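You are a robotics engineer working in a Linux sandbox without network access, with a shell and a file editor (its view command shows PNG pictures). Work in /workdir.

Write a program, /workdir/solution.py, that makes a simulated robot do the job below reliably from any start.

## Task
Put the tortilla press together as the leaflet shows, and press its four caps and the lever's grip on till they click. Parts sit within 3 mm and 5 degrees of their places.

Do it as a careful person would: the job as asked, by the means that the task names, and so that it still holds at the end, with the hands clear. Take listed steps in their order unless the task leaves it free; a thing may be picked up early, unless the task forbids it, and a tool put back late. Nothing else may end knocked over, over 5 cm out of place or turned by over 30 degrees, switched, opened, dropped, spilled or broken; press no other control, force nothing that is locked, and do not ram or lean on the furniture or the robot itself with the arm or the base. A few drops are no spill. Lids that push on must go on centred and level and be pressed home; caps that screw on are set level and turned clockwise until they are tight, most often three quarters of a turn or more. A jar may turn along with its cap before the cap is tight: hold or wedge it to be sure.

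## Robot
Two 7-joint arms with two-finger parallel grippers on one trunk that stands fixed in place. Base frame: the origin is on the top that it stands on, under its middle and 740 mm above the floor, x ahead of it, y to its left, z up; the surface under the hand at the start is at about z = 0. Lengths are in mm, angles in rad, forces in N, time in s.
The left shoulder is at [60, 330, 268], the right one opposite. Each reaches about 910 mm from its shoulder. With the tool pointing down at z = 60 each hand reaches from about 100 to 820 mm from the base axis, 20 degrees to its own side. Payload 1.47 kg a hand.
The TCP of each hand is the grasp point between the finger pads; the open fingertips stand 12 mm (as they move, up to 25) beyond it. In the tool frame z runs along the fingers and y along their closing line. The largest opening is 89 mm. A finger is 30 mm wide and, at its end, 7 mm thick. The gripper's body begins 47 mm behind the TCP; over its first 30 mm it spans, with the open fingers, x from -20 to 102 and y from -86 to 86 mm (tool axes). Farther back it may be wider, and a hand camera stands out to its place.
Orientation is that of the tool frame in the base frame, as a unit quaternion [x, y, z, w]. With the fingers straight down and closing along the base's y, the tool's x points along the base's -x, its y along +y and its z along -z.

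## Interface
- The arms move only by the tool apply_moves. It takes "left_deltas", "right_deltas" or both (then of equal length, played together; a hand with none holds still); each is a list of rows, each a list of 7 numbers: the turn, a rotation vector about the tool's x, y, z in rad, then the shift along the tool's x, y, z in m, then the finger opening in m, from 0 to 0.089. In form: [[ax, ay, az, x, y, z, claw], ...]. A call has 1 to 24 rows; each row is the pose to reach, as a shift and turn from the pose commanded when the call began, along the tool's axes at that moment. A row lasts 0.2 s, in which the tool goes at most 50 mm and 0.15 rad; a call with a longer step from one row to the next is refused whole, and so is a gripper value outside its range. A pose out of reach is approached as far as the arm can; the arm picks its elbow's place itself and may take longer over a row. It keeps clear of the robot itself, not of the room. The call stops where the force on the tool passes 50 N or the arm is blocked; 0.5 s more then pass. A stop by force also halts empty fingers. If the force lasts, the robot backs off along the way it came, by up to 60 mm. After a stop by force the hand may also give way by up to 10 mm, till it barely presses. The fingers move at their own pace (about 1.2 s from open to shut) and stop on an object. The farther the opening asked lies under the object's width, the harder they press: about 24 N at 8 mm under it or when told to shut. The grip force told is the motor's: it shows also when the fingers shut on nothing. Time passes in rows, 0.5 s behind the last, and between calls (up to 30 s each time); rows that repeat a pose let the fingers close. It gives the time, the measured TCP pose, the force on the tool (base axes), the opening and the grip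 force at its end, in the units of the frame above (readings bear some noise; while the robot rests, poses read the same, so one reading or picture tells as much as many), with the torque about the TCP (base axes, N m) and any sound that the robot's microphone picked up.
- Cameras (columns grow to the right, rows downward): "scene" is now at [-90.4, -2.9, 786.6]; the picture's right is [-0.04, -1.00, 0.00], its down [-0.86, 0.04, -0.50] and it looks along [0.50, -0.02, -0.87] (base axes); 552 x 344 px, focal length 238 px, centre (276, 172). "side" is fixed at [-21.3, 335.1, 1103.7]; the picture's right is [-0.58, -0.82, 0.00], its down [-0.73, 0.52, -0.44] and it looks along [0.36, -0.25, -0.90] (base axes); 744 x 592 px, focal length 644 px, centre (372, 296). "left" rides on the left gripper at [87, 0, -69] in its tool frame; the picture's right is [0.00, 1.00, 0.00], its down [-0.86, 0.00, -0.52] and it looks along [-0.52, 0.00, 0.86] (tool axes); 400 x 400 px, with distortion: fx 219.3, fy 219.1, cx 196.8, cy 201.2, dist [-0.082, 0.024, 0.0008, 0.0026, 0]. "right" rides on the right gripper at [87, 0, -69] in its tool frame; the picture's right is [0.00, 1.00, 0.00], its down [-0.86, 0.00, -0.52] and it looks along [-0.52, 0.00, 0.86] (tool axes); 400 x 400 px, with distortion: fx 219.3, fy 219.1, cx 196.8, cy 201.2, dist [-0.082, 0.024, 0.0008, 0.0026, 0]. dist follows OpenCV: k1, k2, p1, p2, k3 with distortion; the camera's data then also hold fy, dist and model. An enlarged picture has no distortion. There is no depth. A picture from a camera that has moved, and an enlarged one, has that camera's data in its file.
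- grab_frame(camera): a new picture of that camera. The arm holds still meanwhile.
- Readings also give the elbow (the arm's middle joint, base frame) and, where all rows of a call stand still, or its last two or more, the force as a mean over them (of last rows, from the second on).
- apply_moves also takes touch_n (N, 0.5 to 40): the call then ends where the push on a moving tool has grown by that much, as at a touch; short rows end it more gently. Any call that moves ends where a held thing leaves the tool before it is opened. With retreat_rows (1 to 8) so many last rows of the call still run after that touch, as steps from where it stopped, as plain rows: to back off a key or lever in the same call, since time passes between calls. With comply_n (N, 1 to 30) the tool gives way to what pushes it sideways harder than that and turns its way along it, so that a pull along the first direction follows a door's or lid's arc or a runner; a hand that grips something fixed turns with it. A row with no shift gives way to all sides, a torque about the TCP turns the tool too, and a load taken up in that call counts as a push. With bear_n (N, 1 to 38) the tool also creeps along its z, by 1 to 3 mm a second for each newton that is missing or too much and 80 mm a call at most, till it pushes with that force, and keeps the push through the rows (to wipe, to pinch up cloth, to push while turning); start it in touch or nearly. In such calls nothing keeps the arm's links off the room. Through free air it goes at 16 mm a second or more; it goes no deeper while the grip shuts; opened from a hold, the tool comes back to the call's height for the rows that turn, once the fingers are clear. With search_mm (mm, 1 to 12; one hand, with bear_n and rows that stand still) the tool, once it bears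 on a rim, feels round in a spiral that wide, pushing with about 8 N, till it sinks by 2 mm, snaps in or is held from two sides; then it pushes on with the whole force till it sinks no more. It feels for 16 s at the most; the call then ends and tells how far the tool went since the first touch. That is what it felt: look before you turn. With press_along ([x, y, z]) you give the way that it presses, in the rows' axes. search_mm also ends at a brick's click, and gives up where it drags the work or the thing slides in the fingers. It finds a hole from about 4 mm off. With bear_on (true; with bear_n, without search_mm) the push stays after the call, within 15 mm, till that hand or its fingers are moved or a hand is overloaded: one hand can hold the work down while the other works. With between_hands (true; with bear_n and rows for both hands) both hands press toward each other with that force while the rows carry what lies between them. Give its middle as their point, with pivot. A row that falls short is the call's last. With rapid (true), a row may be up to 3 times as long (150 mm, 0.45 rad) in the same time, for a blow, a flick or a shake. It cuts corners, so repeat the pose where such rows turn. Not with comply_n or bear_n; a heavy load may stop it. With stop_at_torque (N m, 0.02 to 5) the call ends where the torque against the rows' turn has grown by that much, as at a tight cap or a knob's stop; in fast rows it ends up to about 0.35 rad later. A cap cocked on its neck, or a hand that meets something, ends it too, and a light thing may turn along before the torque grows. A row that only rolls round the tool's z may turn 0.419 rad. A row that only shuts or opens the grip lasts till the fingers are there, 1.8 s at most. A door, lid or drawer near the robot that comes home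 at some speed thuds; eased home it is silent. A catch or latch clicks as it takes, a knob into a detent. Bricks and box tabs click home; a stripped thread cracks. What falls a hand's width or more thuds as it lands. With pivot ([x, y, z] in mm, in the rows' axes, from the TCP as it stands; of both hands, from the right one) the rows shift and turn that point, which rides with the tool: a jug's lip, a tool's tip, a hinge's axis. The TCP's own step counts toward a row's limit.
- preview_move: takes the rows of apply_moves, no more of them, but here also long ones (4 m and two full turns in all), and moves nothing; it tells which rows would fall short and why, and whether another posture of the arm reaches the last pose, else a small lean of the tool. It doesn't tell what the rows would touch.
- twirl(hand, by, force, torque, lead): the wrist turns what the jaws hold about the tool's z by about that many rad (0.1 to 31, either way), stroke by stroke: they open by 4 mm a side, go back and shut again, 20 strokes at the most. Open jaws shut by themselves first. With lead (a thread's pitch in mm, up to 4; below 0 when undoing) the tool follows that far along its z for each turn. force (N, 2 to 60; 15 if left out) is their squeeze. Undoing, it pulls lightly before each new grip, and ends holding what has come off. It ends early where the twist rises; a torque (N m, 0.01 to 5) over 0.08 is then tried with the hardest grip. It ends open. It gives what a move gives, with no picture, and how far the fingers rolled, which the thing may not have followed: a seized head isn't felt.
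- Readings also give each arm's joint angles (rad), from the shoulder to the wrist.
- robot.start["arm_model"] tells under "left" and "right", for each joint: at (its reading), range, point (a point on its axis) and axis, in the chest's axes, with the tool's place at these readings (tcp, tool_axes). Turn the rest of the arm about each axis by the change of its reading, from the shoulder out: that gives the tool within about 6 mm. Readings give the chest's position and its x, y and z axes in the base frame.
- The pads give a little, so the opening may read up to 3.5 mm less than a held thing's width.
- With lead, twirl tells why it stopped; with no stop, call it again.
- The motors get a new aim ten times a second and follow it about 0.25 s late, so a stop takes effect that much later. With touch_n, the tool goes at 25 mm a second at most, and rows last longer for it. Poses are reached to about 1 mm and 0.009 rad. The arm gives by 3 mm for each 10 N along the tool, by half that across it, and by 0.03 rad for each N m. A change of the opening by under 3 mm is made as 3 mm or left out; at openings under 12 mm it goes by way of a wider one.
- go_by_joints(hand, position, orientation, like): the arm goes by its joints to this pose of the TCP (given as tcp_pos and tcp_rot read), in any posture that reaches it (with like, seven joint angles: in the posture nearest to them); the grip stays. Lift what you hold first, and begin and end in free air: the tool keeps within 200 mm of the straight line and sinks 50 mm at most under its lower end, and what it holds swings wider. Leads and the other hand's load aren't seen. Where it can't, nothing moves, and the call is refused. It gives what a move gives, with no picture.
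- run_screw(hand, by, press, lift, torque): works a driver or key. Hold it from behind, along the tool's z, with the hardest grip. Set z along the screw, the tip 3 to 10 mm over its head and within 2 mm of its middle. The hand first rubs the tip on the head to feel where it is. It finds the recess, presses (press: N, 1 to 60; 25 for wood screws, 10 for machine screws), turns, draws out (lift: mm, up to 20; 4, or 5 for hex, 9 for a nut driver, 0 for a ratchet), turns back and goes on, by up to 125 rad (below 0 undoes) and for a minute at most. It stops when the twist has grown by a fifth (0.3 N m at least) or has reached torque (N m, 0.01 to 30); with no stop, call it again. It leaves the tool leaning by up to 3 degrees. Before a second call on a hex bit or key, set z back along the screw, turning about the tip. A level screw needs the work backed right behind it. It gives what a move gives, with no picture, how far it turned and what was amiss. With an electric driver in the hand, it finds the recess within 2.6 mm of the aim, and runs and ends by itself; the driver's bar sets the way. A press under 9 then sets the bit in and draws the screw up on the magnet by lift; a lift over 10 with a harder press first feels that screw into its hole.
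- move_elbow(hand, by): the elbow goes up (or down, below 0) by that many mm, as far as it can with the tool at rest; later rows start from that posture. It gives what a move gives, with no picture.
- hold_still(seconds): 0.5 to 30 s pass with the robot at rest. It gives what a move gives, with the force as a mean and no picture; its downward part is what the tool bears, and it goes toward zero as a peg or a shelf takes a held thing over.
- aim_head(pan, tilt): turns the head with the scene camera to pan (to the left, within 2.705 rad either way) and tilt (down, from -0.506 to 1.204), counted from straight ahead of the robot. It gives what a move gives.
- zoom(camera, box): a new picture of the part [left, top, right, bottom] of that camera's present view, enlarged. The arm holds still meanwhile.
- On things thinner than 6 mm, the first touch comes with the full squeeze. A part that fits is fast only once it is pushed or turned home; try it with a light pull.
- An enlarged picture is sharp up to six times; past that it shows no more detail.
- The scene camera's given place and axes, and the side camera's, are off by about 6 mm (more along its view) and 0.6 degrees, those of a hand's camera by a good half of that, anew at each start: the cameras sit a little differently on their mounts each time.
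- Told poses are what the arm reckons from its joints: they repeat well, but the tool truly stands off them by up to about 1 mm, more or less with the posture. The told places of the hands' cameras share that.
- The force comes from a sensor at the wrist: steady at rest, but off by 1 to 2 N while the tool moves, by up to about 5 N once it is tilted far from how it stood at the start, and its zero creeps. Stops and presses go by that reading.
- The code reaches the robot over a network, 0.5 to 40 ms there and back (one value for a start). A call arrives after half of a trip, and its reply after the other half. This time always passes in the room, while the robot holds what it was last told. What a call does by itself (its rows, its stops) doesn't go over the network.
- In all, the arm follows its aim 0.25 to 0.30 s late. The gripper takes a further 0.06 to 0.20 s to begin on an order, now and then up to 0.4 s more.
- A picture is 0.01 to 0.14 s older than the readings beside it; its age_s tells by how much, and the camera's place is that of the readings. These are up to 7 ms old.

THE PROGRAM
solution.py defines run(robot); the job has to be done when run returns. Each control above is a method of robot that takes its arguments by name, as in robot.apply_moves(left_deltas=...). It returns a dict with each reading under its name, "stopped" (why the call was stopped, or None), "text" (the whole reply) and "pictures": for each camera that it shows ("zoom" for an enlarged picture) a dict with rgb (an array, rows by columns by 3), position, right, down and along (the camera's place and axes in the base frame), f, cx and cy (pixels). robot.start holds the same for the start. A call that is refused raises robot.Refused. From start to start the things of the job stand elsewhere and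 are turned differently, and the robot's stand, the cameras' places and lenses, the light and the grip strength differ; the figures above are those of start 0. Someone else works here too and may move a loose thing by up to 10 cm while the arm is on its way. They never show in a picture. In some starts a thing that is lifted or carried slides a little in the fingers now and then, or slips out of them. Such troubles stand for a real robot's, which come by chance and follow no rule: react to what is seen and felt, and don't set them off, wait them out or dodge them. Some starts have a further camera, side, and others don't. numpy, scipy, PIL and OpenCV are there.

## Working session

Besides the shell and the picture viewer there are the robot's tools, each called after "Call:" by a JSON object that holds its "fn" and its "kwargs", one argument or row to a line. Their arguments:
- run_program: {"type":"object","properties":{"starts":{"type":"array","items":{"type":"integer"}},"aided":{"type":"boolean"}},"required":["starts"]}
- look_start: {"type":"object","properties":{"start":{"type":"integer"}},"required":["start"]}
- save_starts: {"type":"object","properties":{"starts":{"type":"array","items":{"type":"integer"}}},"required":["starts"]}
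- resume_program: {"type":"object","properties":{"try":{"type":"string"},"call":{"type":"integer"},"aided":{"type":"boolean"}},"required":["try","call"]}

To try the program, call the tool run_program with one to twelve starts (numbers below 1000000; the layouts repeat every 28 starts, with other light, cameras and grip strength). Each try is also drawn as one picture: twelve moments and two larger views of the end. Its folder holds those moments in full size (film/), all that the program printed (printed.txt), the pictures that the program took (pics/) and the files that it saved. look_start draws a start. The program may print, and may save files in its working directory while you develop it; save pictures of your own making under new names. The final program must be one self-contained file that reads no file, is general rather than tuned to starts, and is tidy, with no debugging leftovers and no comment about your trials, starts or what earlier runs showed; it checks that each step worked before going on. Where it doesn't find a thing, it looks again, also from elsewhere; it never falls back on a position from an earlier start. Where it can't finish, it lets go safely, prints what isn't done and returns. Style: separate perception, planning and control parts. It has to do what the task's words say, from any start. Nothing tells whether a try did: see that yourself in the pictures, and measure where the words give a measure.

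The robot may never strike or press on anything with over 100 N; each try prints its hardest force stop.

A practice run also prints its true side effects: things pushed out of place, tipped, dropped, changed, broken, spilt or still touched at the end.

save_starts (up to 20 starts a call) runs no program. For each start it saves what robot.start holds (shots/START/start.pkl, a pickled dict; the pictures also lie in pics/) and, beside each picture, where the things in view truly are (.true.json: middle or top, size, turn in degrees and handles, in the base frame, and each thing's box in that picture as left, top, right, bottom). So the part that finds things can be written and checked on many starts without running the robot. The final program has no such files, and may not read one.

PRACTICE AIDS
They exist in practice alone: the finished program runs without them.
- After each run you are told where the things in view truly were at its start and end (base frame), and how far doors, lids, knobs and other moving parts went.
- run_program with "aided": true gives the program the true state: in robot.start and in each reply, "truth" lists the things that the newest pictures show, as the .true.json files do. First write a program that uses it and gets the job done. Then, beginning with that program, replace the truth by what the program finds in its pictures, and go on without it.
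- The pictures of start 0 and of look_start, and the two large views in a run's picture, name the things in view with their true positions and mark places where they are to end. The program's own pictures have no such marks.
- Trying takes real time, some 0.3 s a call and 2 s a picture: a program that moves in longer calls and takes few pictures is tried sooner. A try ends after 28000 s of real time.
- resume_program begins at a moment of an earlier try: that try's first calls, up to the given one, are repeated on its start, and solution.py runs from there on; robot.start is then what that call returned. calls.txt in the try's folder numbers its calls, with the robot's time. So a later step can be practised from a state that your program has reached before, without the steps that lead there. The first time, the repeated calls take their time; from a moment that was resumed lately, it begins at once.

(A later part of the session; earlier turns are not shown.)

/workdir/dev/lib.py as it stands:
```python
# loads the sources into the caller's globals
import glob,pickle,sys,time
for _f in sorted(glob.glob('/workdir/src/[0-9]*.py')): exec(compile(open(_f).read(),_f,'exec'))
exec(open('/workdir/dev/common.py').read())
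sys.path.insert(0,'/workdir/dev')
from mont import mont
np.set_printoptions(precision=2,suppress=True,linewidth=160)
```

Call:
{"fn": "run_program", "kwargs": {
  "starts": [97,99,100,101,102,104,105,107,108,109,110,111],
  "aided": true
}}

```text
start 97: the program ran to its end; ended at 178 s after 162 calls; force stops 0; side effects: none; picture: runs/029_start97/film.png
truly, at the start (base frame, mm): press base middle [372.0, 30.0, 61.0], turned -90.0 degrees; thickness pin middle [249.0, -291.0, 14.0], turned -113.0 degrees; press leaf middle [383.0, 268.0, 31.0], turned 0.0 degrees; wear block middle [332.0, -238.0, 23.0], turned 0.0 degrees; press lever middle [369.0, -170.0, 36.0], turned 0.0 degrees; post cap middle [243.0, 170.0, 19.0], turned 39.0 degrees; post cap middle [220.0, 32.0, 19.0], turned -23.0 degrees; post cap middle [211.0, 235.0, 19.0], turned 71.0 degrees; post cap middle [178.0, -202.0, 13.0], turned -164.0 degrees; lever grip middle [402.0, -337.0, 18.0], turned -85.0 degrees; press board middle [352.0, 42.0, 14.0], turned -90.0 degrees; leaflet middle [622.0, 332.0, 133.0], turned -90.0 degrees
truly, at the end (base frame, mm): press base middle [372.0, 30.0, 61.0], turned -90.0 degrees; thickness pin middle [249.0, -291.0, 14.0], turned -113.0 degrees; press leaf middle [383.0, 268.0, 31.0], turned 0.0 degrees; wear block middle [332.0, -238.0, 23.0], turned 0.0 degrees; press lever middle [369.0, -170.0, 36.0], turned 0.0 degrees; post cap middle [243.0, 170.0, 19.0], turned 39.0 degrees; post cap middle [220.0, 32.0, 19.0], turned -23.0 degrees; post cap middle [211.0, 235.0, 19.0], turned 71.0 degrees; post cap middle [178.0, -202.0, 13.0], turned -164.0 degrees; lever grip middle [402.0, -337.0, 18.0], turned -85.0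 degrees
t12 c10 v0 left camera cannot get at base
t23 c18 v0 left camera cannot get at base
t33 c26 v0 base is not to be seen
t40 c34 v0 left camera cannot get at base
t52 c42 v0 left camera cannot get at base
t59 c50 v0 left camera cannot get at base
t70 c58 v0 left camera cannot get at base
t80 c66 v0 left camera cannot get at base
Not done: thickness pin (the base is not to be seen); Not done: leaf (not begun); Not done: cap 1 on the short posts (not begun); Not done: cap 2 on the short posts (not begun); Not done: wear block (not begun); Not done: lever (not begun); Not done: cap 1 on the tall posts (not begun); Not done: cap 2 on the tall posts (not begun); Not done: grip (not begun)

start 99: the program ran to its end; ended at 717 s after 505 calls; force stops 0; side effects: none; picture: runs/029_start99/film.png
truly, at the start (base frame, mm): press base middle [372.0, 30.0, 61.0], turned -90.0 degrees; thickness pin middle [216.0, -176.0, 26.0], turned -122.0 degrees; press leaf middle [383.0, 268.0, 31.0], turned 0.0 degrees; wear block middle [424.0, -250.0, 23.0], turned 173.0 degrees; press lever middle [369.0, -170.0, 36.0], turned 0.0 degrees; post cap middle [147.0, 52.0, 7.0], turned 146.0 degrees; post cap middle [145.0, -96.0, 7.0], turned 59.0 degrees; post cap middle [168.0, -182.0, 7.0], turned -11.0 degrees; post cap middle [133.0, -254.0, 7.0], turned -12.0 degrees; lever grip middle [498.0, -23.0, 30.0], turned -140.0 degrees; press board middle [352.0, 42.0, 14.0], turned -90.0 degrees; leaflet middle [628.0, 333.0, 133.0], turned -91.0 degrees
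truly, at the end (base frame, mm): press base middle [373.0, 30.0, 61.0], turned -90.0 degrees; thickness pin middle [373.0, -52.0, 43.0], turned 56.0 degrees; press leaf middle [373.0, 42.0, 65.0], turned -90.0 degrees; wear block middle [373.0, 32.0, 74.0], turned -91.0 degrees; press lever middle [373.0, 40.0, 101.0], turned -91.0 degrees; post cap middle [412.0, 135.0, 76.0], turned -12.0 degrees; post cap middle [332.0, 135.0, 76.0], turned -35.0 degrees; post cap middle [403.0, -78.0, 108.0], turned -161.0 degrees; post cap middle [343.0, -78.0, 108.0], turned 36.0 degrees; lever grip middle [374.0, 152.0, 117.0], turned 131.0 degrees
The press is put together.

start 100: the program ran to its end; ended at 1085 s after 720 calls; force stops 0; side effects: none; picture: runs/029_start100/film.png
truly, at the start (base frame, mm): press base middle [369.0, -17.0, 61.0], turned -89.0 degrees; thickness pin middle [145.0, -226.0, 14.0], turned 135.0 degrees; press leaf middle [377.0, 222.0, 31.0], turned 1.0 degrees; wear block middle [540.0, -108.0, 11.0], turned -81.0 degrees; press lever middle [368.0, -217.0, 36.0], turned 1.0 degrees; post cap middle [211.0, 29.0, 19.0], turned -69.0 degrees; post cap middle [179.0, -61.0, 14.0], turned 85.0 degrees; post cap middle [251.0, -123.0, 19.0], turned -169.0 degrees; post cap middle [236.0, 209.0, 19.0], turned 179.0 degrees; lever grip middle [316.0, -387.0, 18.0], turned -105.0 degrees; leaflet middle [622.0, 282.0, 133.0], turned -90.0 degrees; press board middle [349.0, -5.0, 14.0], turned -89.0 degrees
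truly, at the end (base frame, mm): press base middle [369.0, -17.0, 61.0], turned -89.0 degrees; thickness pin middle [371.0, -100.0, 43.0], turned 124.0 degrees; press leaf middle [370.0, -5.0, 65.0], turned -89.0 degrees; wear block middle [371.0, -14.0, 74.0], turned 90.0 degrees; press lever middle [371.0, -6.0, 101.0], turned -90.0 degrees; post cap middle [408.0, 89.0, 76.0], turned -159.0 degrees; post cap middle [341.0, -125.0, 108.0], turned 174.0 degrees; post cap middle [401.0, -124.0, 108.0], turned -141.0 degrees; post cap middle [328.0, 88.0, 76.0], turned 90.0 degrees; lever grip middle [370.0, 106.0, 117.0], turned 143.0 degrees
t164 c103 v23 left arm did not get through ( in row 1 (left hand): held thing left tool; commanded p
t405 c264 v44 right arm did not get through ( in row 4 (right hand): held thing left tool; commanded
t527 c344 v57 right arm did not get through ( in row 1 (right hand): held thing left tool; commanded
t817 c542 v84 cap has moved
The press is put together.

start 101: the program ran to its end; ended at 1086 s after 724 calls; force stops 0; side effects: none; picture: runs/029_start101/film.png
truly, at the start (base frame, mm): press base middle [321.0, 89.0, 61.0], turned -90.0 degrees; thickness pin middle [96.0, -39.0, 14.0], turned -129.0 degrees; press leaf middle [332.0, 327.0, 31.0], turned 0.0 degrees; wear block middle [451.0, 70.0, 23.0], turned -82.0 degrees; press lever middle [318.0, -111.0, 36.0], turned 0.0 degrees; post cap middle [97.0, 55.0, 7.0], turned -37.0 degrees; post cap middle [178.0, 327.0, 19.0], turned 137.0 degrees; post cap middle [128.0, -180.0, 13.0], turned 52.0 degrees; post cap middle [166.0, 51.0, 19.0], turned -32.0 degrees; lever grip middle [293.0, -250.0, 18.0], turned 27.0 degrees;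 leaflet middle [572.0, 382.0, 133.0], turned -90.0 degrees; press board middle [301.0, 101.0, 14.0], turned -90.0 degrees
truly, at the end (base frame, mm): press base middle [321.0, 89.0, 61.0], turned -90.0 degrees; thickness pin middle [322.0, 7.0, 43.0], turned 156.0 degrees; press leaf middle [322.0, 101.0, 65.0], turned -90.0 degrees; wear block middle [323.0, 92.0, 74.0], turned 90.0 degrees; press lever middle [322.0, 100.0, 101.0], turned -90.0 degrees; post cap middle [351.0, -18.0, 108.0], turned 144.0 degrees; post cap middle [361.0, 195.0, 76.0], turned -74.0 degrees; post cap middle [291.0, -18.0, 108.0], turned 93.0 degrees; post cap middle [281.0, 195.0, 76.0], turned -123.0 degrees; lever grip middle [323.0, 212.0, 117.0], turned 110.0 degrees
t854 c568 v85 right arm was  on its way ( (right hand): held thing left tool; commanded pose i
The press is put together.

start 102: the program ran to its end; ended at 935 s after 637 calls; force stops 0; side effects: none; picture: runs/029_start102/film.png
truly, at the start (base frame, mm): press base middle [372.0, -70.0, 61.0], turned -90.0 degrees; thickness pin middle [175.0, -302.0, 14.0], turned 105.0 degrees; press leaf middle [383.0, 168.0, 31.0], turned 0.0 degrees; wear block middle [431.0, -417.0, 11.0], turned 72.0 degrees; press lever middle [369.0, -270.0, 36.0], turned 0.0 degrees; post cap middle [242.0, 119.0, 19.0], turned 118.0 degrees; post cap middle [207.0, 12.0, 19.0], turned -46.0 degrees; post cap middle [172.0, -157.0, 7.0], turned 82.0 degrees; post cap middle [163.0, -246.0, 7.0], turned -178.0 degrees; lever grip middle [541.0, -173.0, 16.0], turned 89.0 degrees; press board middle [352.0, -58.0, 14.0], turned -90.0 degrees
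truly, at the end (base frame, mm): press base middle [373.0, -70.0, 61.0], turned -90.0 degrees; thickness pin middle [373.0, -152.0, 43.0], turned 10.0 degrees; press leaf middle [374.0, -58.0, 65.0], turned -90.0 degrees; wear block middle [375.0, -67.0, 74.0], turned -90.0 degrees; press lever middle [375.0, -60.0, 101.0], turned -90.0 degrees; post cap middle [413.0, 35.0, 76.0], turned 28.0 degrees; post cap middle [333.0, 35.0, 76.0], turned -137.0 degrees; post cap middle [403.0, -178.0, 108.0], turned 111.0 degrees; post cap middle [343.0, -178.0, 108.0], turned -126.0 degrees; lever grip middle [375.0, 52.0, 117.0], turned 3.0 degrees
t433 c300 v53 block has moved
The press is put together.

start 104: the program ran to its end; ended at 823 s after 576 calls; force stops 0; side effects: none; picture: runs/029_start104/film.png
truly, at the start (base frame, mm): press base middle [372.0, 80.0, 61.0], turned -90.0 degrees; thickness pin middle [215.0, 50.0, 26.0], turned 75.0 degrees; press leaf middle [383.0, 318.0, 31.0], turned 0.0 degrees; wear block middle [356.0, -248.0, 11.0], turned -36.0 degrees; press lever middle [369.0, -120.0, 36.0], turned 0.0 degrees; post cap middle [245.0, 284.0, 19.0], turned -93.0 degrees; post cap middle [133.0, -102.0, 7.0], turned 166.0 degrees; post cap middle [257.0, 15.0, 19.0], turned 94.0 degrees; post cap middle [184.0, -241.0, 7.0], turned -24.0 degrees; lever grip middle [427.0, -258.0, 15.0], turned 14.0 degrees; press board middle [352.0, 92.0, 14.0], turned -90.0 degrees; leaflet middle [627.0, 384.0, 133.0], turned -91.0 degrees
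truly, at the end (base frame, mm): press base middle [372.0, 80.0, 61.0], turned -90.0 degrees; thickness pin middle [372.0, -3.0, 43.0], turned -101.0 degrees; press leaf middle [373.0, 91.0, 65.0], turned -90.0 degrees; wear block middle [373.0, 83.0, 74.0], turned 90.0 degrees; press lever middle [373.0, 90.0, 101.0], turned -90.0 degrees; post cap middle [412.0, 185.0, 76.0], turned -71.0 degrees; post cap middle [403.0, -28.0, 108.0], turned -141.0 degrees; post cap middle [332.0, 185.0, 76.0], turned 4.0 degrees; post cap middle [343.0, -28.0, 108.0], turned -84.0 degrees; lever grip middle [373.0, 202.0, 117.0], turned 141.0 degrees
The press is put together.

start 105: the program ran to its end; ended at 853 s after 577 calls; force stops 0; side effects: none; picture: runs/029_start105/film.png
truly, at the start (base frame, mm): press base middle [368.0, 1.0, 61.0], turned -90.0 degrees; thickness pin middle [144.0, -253.0, 14.0], turned 70.0 degrees; press leaf middle [380.0, 239.0, 31.0], turned 0.0 degrees; wear block middle [337.0, -305.0, 19.0], turned 104.0 degrees; press lever middle [365.0, -199.0, 36.0], turned 0.0 degrees; post cap middle [143.0, 81.0, 7.0], turned 27.0 degrees; post cap middle [224.0, -90.0, 19.0], turned -89.0 degrees; post cap middle [212.0, 182.0, 19.0], turned -8.0 degrees; post cap middle [177.0, -139.0, 14.0], turned 101.0 degrees; lever grip middle [396.0, -372.0, 18.0], turned -54.0 degrees; press board middle [348.0, 13.0, 14.0], turned -90.0 degrees; leaflet middle [633.0, 302.0, 133.0], turned -90.0 degrees
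truly, at the end (base frame, mm): press base middle [369.0, 1.0, 61.0], turned -90.0 degrees; thickness pin middle [369.0, -82.0, 43.0], turned -19.0 degrees; press leaf middle [369.0, 12.0, 65.0], turned -90.0 degrees; wear block middle [370.0, 3.0, 74.0], turned -90.0 degrees; press lever middle [370.0, 11.0, 101.0], turned -90.0 degrees; post cap middle [329.0, 106.0, 76.0], turned 57.0 degrees; post cap middle [399.0, -107.0, 108.0], turned -178.0 degrees; post cap middle [409.0, 106.0, 76.0], turned -98.0 degrees; post cap middle [339.0, -107.0, 108.0], turned -76.0 degrees; lever grip middle [370.0, 123.0, 117.0], turned 170.0 degrees
t480 c330 v58 right arm did not get through ( in row 4 (right hand): held thing left tool; commanded
The press is put together.

start 107: the program ran to its end; ended at 816 s after 540 calls; force stops 0; side effects: none; picture: runs/029_start107/film.png
truly, at the start (base frame, mm): press base middle [372.0, 30.0, 61.0], turned -90.0 degrees; thickness pin middle [135.0, -155.0, 14.0], turned 88.0 degrees; press leaf middle [383.0, 268.0, 31.0], turned 0.0 degrees; wear block middle [335.0, -287.0, 11.0], turned 9.0 degrees; press lever middle [369.0, -170.0, 36.0], turned 0.0 degrees; post cap middle [171.0, 88.0, 7.0], turned -2.0 degrees; post cap middle [208.0, 33.0, 19.0], turned 112.0 degrees; post cap middle [218.0, -283.0, 7.0], turned 81.0 degrees; post cap middle [148.0, -76.0, 7.0], turned 12.0 degrees; lever grip middle [448.0, -309.0, 18.0], turned 176.0 degrees; press board middle [352.0, 42.0, 14.0], turned -90.0 degrees; leaflet middle [622.0, 332.0, 133.0], turned -90.0 degrees
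truly, at the end (base frame, mm): press base middle [373.0, 30.0, 61.0], turned -90.0 degrees; thickness pin middle [373.0, -53.0, 43.0], turned -139.0 degrees; press leaf middle [373.0, 42.0, 65.0], turned -90.0 degrees; wear block middle [374.0, 33.0, 74.0], turned 90.0 degrees; press lever middle [375.0, 40.0, 101.0], turned -90.0 degrees; post cap middle [333.0, 136.0, 76.0], turned -92.0 degrees; post cap middle [413.0, 136.0, 76.0], turned 22.0 degrees; post cap middle [343.0, -77.0, 108.0], turned -144.0 degrees; post cap middle [403.0, -77.0, 108.0], turned -78.0 degrees; lever grip middle [375.0, 152.0, 117.0], turned 41.0 degrees
The press is put together.

start 108: the program ran to its end; ended at 945 s after 630 calls; force stops 0; side effects: none; picture: runs/029_start108/film.png
truly, at the start (base frame, mm): press base middle [466.0, -69.0, 59.0], turned -3.0 degrees; thickness pin middle [211.0, -224.0, 26.0], turned 98.0 degrees; press leaf middle [383.0, 218.0, 31.0], turned 0.0 degrees; wear block middle [493.0, -364.0, 11.0], turned 63.0 degrees; press lever middle [369.0, -220.0, 36.0], turned 0.0 degrees; post cap middle [135.0, 1.0, 7.0], turned 120.0 degrees; post cap middle [279.0, -44.0, 19.0], turned 29.0 degrees; post cap middle [163.0, 92.0, 7.0], turned 114.0 degrees; post cap middle [151.0, -242.0, 7.0], turned -119.0 degrees; lever grip middle [392.0, -373.0, 18.0], turned -100.0 degrees; press board middle [352.0, -8.0, 14.0], turned -90.0 degrees; leaflet middle [622.0, 282.0, 133.0], turned -90.0 degrees
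truly, at the end (base frame, mm): press base middle [467.0, -69.0, 59.0], turned -3.0 degrees; press leaf middle [456.0, -69.0, 63.0], turned -3.0 degrees; wear block middle [465.0, -69.0, 72.0], turned 178.0 degrees; press lever middle [458.0, -69.0, 99.0], turned -3.0 degrees; post cap middle [574.0, -104.0, 104.0], turned 99.0 degrees; post cap middle [364.0, -24.0, 76.0], turned 56.0 degrees; post cap middle [577.0, -44.0, 104.0], turned -133.0 degrees; post cap middle [360.0, -104.0, 76.0], turned 102.0 degrees; lever grip middle [347.0, -64.0, 117.0], turned -26.0 degrees
t317 c216 v39 cap has moved
t615 c426 v66 left arm was  on its way ( (left hand): held thing left tool; commanded pose is 
The press is put together.

start 109: the program ran to its end; ended at 862 s after 598 calls; force stops 0; side effects: none; picture: runs/029_start109/film.png
truly, at the start (base frame, mm): press base middle [372.0, -20.0, 61.0], turned -90.0 degrees; thickness pin middle [283.0, -366.0, 14.0], turned 45.0 degrees; press leaf middle [383.0, 218.0, 31.0], turned 0.0 degrees; wear block middle [486.0, -371.0, 11.0], turned 37.0 degrees; press lever middle [369.0, -220.0, 36.0], turned 0.0 degrees; post cap middle [153.0, 101.0, 7.0], turned 164.0 degrees; post cap middle [157.0, -242.0, 7.0], turned -88.0 degrees; post cap middle [132.0, 7.0, 7.0], turned -141.0 degrees; post cap middle [227.0, -375.0, 7.0], turned -78.0 degrees; lever grip middle [399.0, -368.0, 18.0], turned -20.0 degrees; press board middle [352.0, -8.0, 14.0], turned -90.0 degrees
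truly, at the end (base frame, mm): press base middle [373.0, -20.0, 61.0], turned -90.0 degrees; thickness pin middle [373.0, -103.0, 43.0], turned 148.0 degrees; press leaf middle [373.0, -8.0, 65.0], turned -90.0 degrees; wear block middle [374.0, -17.0, 74.0], turned -90.0 degrees; press lever middle [374.0, -10.0, 101.0], turned -90.0 degrees; post cap middle [333.0, 85.0, 76.0], turned 89.0 degrees; post cap middle [403.0, -128.0, 108.0], turned 24.0 degrees; post cap middle [413.0, 85.0, 76.0], turned 69.0 degrees; post cap middle [343.0, -128.0, 108.0], turned 56.0 degrees; lever grip middle [375.0, 102.0, 117.0], turned -157.0 degrees
t301 c201 v37 fingers did not get hold of cap
t419 c286 v46 left arm did not get through ( in row 4 (left hand): held thing left tool; commanded p
The press is put together.

start 110: the program ran to its end; ended at 1111 s after 762 calls; force stops 0; side effects: none; picture: runs/029_start110/film.png
truly, at the start (base frame, mm): press base middle [400.0, -53.0, 61.0], turned 3.0 degrees; thickness pin middle [178.0, -173.0, 14.0], turned 75.0 degrees; press leaf middle [383.0, 218.0, 31.0], turned 0.0 degrees; wear block middle [480.0, -355.0, 11.0], turned -169.0 degrees; press lever middle [369.0, -220.0, 36.0], turned 0.0 degrees; post cap middle [139.0, 110.0, 7.0], turned 57.0 degrees; post cap middle [142.0, -217.0, 7.0], turned -75.0 degrees; post cap middle [294.0, 116.0, 19.0], turned 172.0 degrees; post cap middle [207.0, -214.0, 19.0], turned 99.0 degrees; lever grip middle [366.0, -347.0, 18.0], turned -76.0 degrees; press board middle [352.0, -8.0, 14.0], turned -90.0 degrees; leaflet middle [625.0, 298.0, 133.0], turned -90.0 degrees
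truly, at the end (base frame, mm): press base middle [400.0, -53.0, 61.0], turned 3.0 degrees; thickness pin middle [483.0, -49.0, 43.0], turned 172.0 degrees; press leaf middle [389.0, -54.0, 65.0], turned 3.0 degrees; wear block middle [399.0, -53.0, 74.0], turned -177.0 degrees; press lever middle [390.0, -53.0, 101.0], turned 3.0 degrees; post cap middle [506.0, -17.0, 108.0], turned 90.0 degrees; post cap middle [509.0, -77.0, 108.0], turned 71.0 degrees; post cap middle [293.0, -20.0, 76.0], turned 172.0 degrees; post cap middle [297.0, -99.0, 76.0], turned -30.0 degrees; lever grip middle [278.0, -60.0, 117.0], turned 3.0 degrees
truly, parts that move: brown carton right bottom flap turns from 90 (shut) to 0 (open) degrees: -0 at the start, -0 to -0 on the way, -0 at the end; brown carton back bottom flap turns from 90 (shut) to 0 (open) degrees: 0 at the start, 0 to 0 on the way, 0 at the end; brown carton back wall turns from 90 (shut) to 0 (open) degrees: 178 at the start, 178 to 178 on the way, 178 at the end; brown carton right top flap turns from 90 (shut) to 0 (open) degrees: -0 at the start, -0 to -0 on the way, -0 at the end; brown carton back top flap turns from 90 (shut) to 0 (open) degrees: 0 at the start, 0 to 0 on the way, 0 at the end
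t216 c142 v29 left arm was  on its way ( (left hand): held thing left tool; commanded pose is 
t316 c214 v40 left arm did not get through ( in row 4 (left hand): held thing left tool; commanded p
t425 c291 v49 left arm was  on its way ( (left hand): held thing left tool; commanded pose is 
t801 c550 v82 right arm was  on its way ( (right hand): held thing left tool; commanded pose i
t827 c574 v86 grip is not to be seen where it seemed to be
The press is put together.

start 111: the program ran to its end; ended at 751 s after 517 calls; force stops 0; side effects: none; picture: runs/029_start111/film.png
truly, at the start (base frame, mm): press base middle [372.0, -20.0, 61.0], turned -90.0 degrees; thickness pin middle [159.0, -74.0, 14.0], turned -80.0 degrees; press leaf middle [383.0, 218.0, 31.0], turned 0.0 degrees; wear block middle [346.0, -378.0, 11.0], turned 75.0 degrees; press lever middle [369.0, -220.0, 36.0], turned 0.0 degrees; post cap middle [150.0, -123.0, 7.0], turned -74.0 degrees; post cap middle [229.0, -97.0, 19.0], turned 111.0 degrees; post cap middle [159.0, 125.0, 7.0], turned -116.0 degrees; post cap middle [183.0, -266.0, 14.0], turned 125.0 degrees; lever grip middle [458.0, -307.0, 30.0], turned -73.0 degrees; press board middle [352.0, -8.0, 14.0], turned -90.0 degrees; leaflet middle [635.0, 193.0, 133.0], turned -90.0 degrees
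truly, at the end (base frame, mm): press base middle [373.0, -20.0, 61.0], turned -90.0 degrees; thickness pin middle [373.0, -102.0, 43.0], turned 102.0 degrees; press leaf middle [374.0, -8.0, 65.0], turned -90.0 degrees; wear block middle [374.0, -17.0, 74.0], turned -90.0 degrees; press lever middle [373.0, -9.0, 101.0], turned -90.0 degrees; post cap middle [403.0, -127.0, 108.0], turned 39.0 degrees; post cap middle [412.0, 86.0, 76.0], turned 21.0 degrees; post cap middle [332.0, 86.0, 76.0], turned 155.0 degrees; post cap middle [343.0, -127.0, 108.0], turned -48.0 degrees; lever grip middle [373.0, 103.0, 117.0], turned 153.0 degrees
The press is put together.
```

```bash
cd /workdir; cp -r src src_ctx6; head -8 runs/029_start97/log.txt | cut -c1-220; cat dev/h1.py; python dev/h1.py runs/029_start97/h001.pkl 0 1 4
```

```text
t0 c0 v0 STEP thickness pin
t12 c10 v0 furniture [board c[ 69.8 612.2   6. ] yaw -1.6 tilt 0.0@-115 sh 0.22 sc -132] [leaflet c[ 366.  1023.7  132.3] yaw -3.7 tilt 30.0@-4 sh 0.10 sc -225]
t12 c10 v0 large [base c[376.7  26.   67.1] yaw -90.5 tilt 0.4@86 sh 0.63 sc 1138]
t12 c10 v0 large [base c[595.7 316.   70.2] yaw -80.8 tilt 0.6@93 sh 0.10 sc -517]
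t12 c10 v0 large [base c[394.2 259.4  46.6] yaw -66.4 tilt 0.6@-139 sh 0.16 sc -1363]
t12 c10 v0 large [base c[611.4 227.8  63.3] yaw 98.1 tilt 0.0@-9 sh 0.09 sc -650]
t12 c10 v0 SETBACK the left camera cannot get at the base
t12 c10 v0 STEP thickness pin
exec(open('/workdir/dev/lib.py').read())
import re
d=pickle.load(open(sys.argv[1],'rb'))
ims=[(255*(p['rgb'][:,:,::-1]/255)**.8).astype('u1') for p in d]
print([i.shape for i in ims])
mont([ims[int(k)] for k in sys.argv[2:]],'/workdir/dev/v.png',cols=3,scale=.7)
[(344, 552, 3), (344, 552, 3), (344, 552, 3), (344, 552, 3), (344, 552, 3), (344, 552, 3), (344, 552, 3)]
```

View /workdir/dev/v.png

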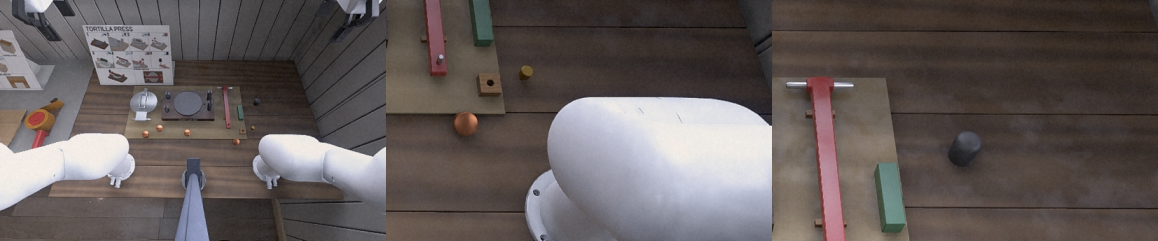

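```bash
cd /workdir && wc -l src/*.py && grep -n "def find_board" -A70 src/2_perception.py
```

```text
   324 src/1_geometry.py
   415 src/2_perception.py
   534 src/3_planning.py
   222 src/4_control.py
   216 src/5_scout.py
   392 src/6_job.py
  2103 total
329:def find_board(overview, views):
330-    """The board is the stretch of its size that is yellower than the bench."""
331-    plan = from_above(overview, BOARD_TOP)
332-    tints, wooden = tints_of(plan.rgb)
333-    yellower = wooden * np.clip((tints[..., 1] - tints[..., 0] - 0.04) / 0.04, -1, 1)
334-    size = ((SHAPES["board"].high - SHAPES["board"].low)[:2] / PLAN_PIXEL).astype(int)
335-    middle = plan.on_level(cv2.minMaxLoc(cv2.blur(yellower, size.tolist()))[3], 0)
336-    return fit(align(Thing("board", level(middle)), views, 15, 6), views, LEVEL, (), narrowing(4), each_view=FIXED)
337-
338-
339-def find_leaflet(overview, board):
340-    """The leaflet leans somewhere behind the board."""
341-    guesses = [Thing("leaflet", board.pose @ level([185, y, 0], yaw) @ pose(ORIGIN, rot(Y * LEAFLET_LEAN)))
342-               for y in range(-450, 451, 30) for yaw in rad([-4, -2, 0, 2, 4])]
343-    start = match(guesses, [overview], grid(28, 16, 0, step=4), 4.0)[0]
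344-    return fit(start, [overview], LEVEL, (), narrowing(6), each_view=FIXED)
345-
346-
347-def likeness(rgb, kind):
348-    """How like this kind's colour each pixel is, from 0 to 1."""
349-    ratios = (tints_of(rgb)[0] @ [1, 1j])[..., None] / (np.array(TINTS[kind]) @ [1, 1j])
350-    along, aside = ratios.real, ratios.imag
351-    return (np.clip(2.5 * along - 0.8, 0, 1) * np.exp(-(aside / (0.45 * np.maximum(along, 0.7))) ** 4)).max(-1)
352-
353-
354-def large_parts(kind, overview, views, others):
355-    """Fits of the base, the leaf or the lever, lying about level anywhere on the bench: first where its colour
356-    shows and then, as metal may mirror any colour, without regard to that."""
357-    foot, face, width = LYING[kind]
358-    plan = from_above(overview, foot + face, others)
359-    shifts = grid(*(BENCH_TOP.high - BENCH_TOP.low)[:2] / 2 - 60, 0, step=6)
360-    middle = plan.eye * [1, 1, 0] + foot * Z
361-    points = middle + face * Z + shifts
362-    colour = cv2.GaussianBlur(likeness(plan.rgb, kind), (0, 0), width / PLAN_PIXEL / 4)
363-    free = ~np.any([other.hides(overview.eye, points, 15) for other in others], axis=0)
364-    guesses = [Thing(kind, level(middle, yaw) @ pose(-SHAPES[kind].centre * [1, 1, 0])) for yaw in circle(72)]
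365-    starts = []
366-    for tried in filter(np.any, (free & (sample(colour, plan.project(points[None]))[0] > 0.4), free)):
367-        most = len(starts) + 2
368-        for option in match(guesses, [plan], shifts[tried], 6.0)[:12]:
369-            if len(starts) < most and seeing(views, option) and all(
370-                    norm(option.centre - old.centre) > 30 for old in starts):
371-                starts.append(option)
372-    unsure = ABOUT_LEVEL if kind == "base" else LEVEL
373-    for start in starts:
374-        seen = recognise(start, seeing(views, start), others, (24, 24, 0), unsure, each_view=FIXED)
375-        note("large", seen)
376-        if seen.share > 0.2:
377-            yield seen
378-
379-
380-def colour_spots(view, kind):
381-    """The pixels at which the view shows a patch of this kind's size and colour, each with its plainness."""
382-    radius, shrink = int(SHAPES[kind].radius * 0.6), max(1.0, 2.0 * view.focal * -view.pose[2, 2] / view.eye[2])
383-    like = likeness(view.shrunk(shrink), kind)
384-    plainness = cv2.GaussianBlur(like, (0, 0), radius / 3.5) - cv2.GaussianBlur(like, (0, 0), radius)
385-    peaks = (plainness == cv2.dilate(plainness, np.ones((radius | 1, radius | 1)))) & (plainness > 0.28)
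386-    return [(plainness[row, column], (np.array([column, row]) + 0.5) * shrink - 0.5)
387-            for row, column in np.argwhere(peaks[2:-2, 2:-2]) + 2]
388-
389-
390-def first_landed(points, things, height):
391-    """The first of the points that lies less than this high over one of the things, or else the last."""
392-    landed = np.any([thing.distance(points - height * Z) < 0 for thing in things], axis=0)
393-    return points[landed.argmax() if landed.any() else -1]
394-
395-
396-def small_parts(kind, views, known, doubted, anywhere=False):
397-    """Fits of the small parts of this kind that the views show, the plainest first. known() gives the things found
398-    so far, and doubted(place) tells where not to look; things of like colour are passed over, unless `anywhere`."""
399-    shape, spots = SHAPES[kind], []
```

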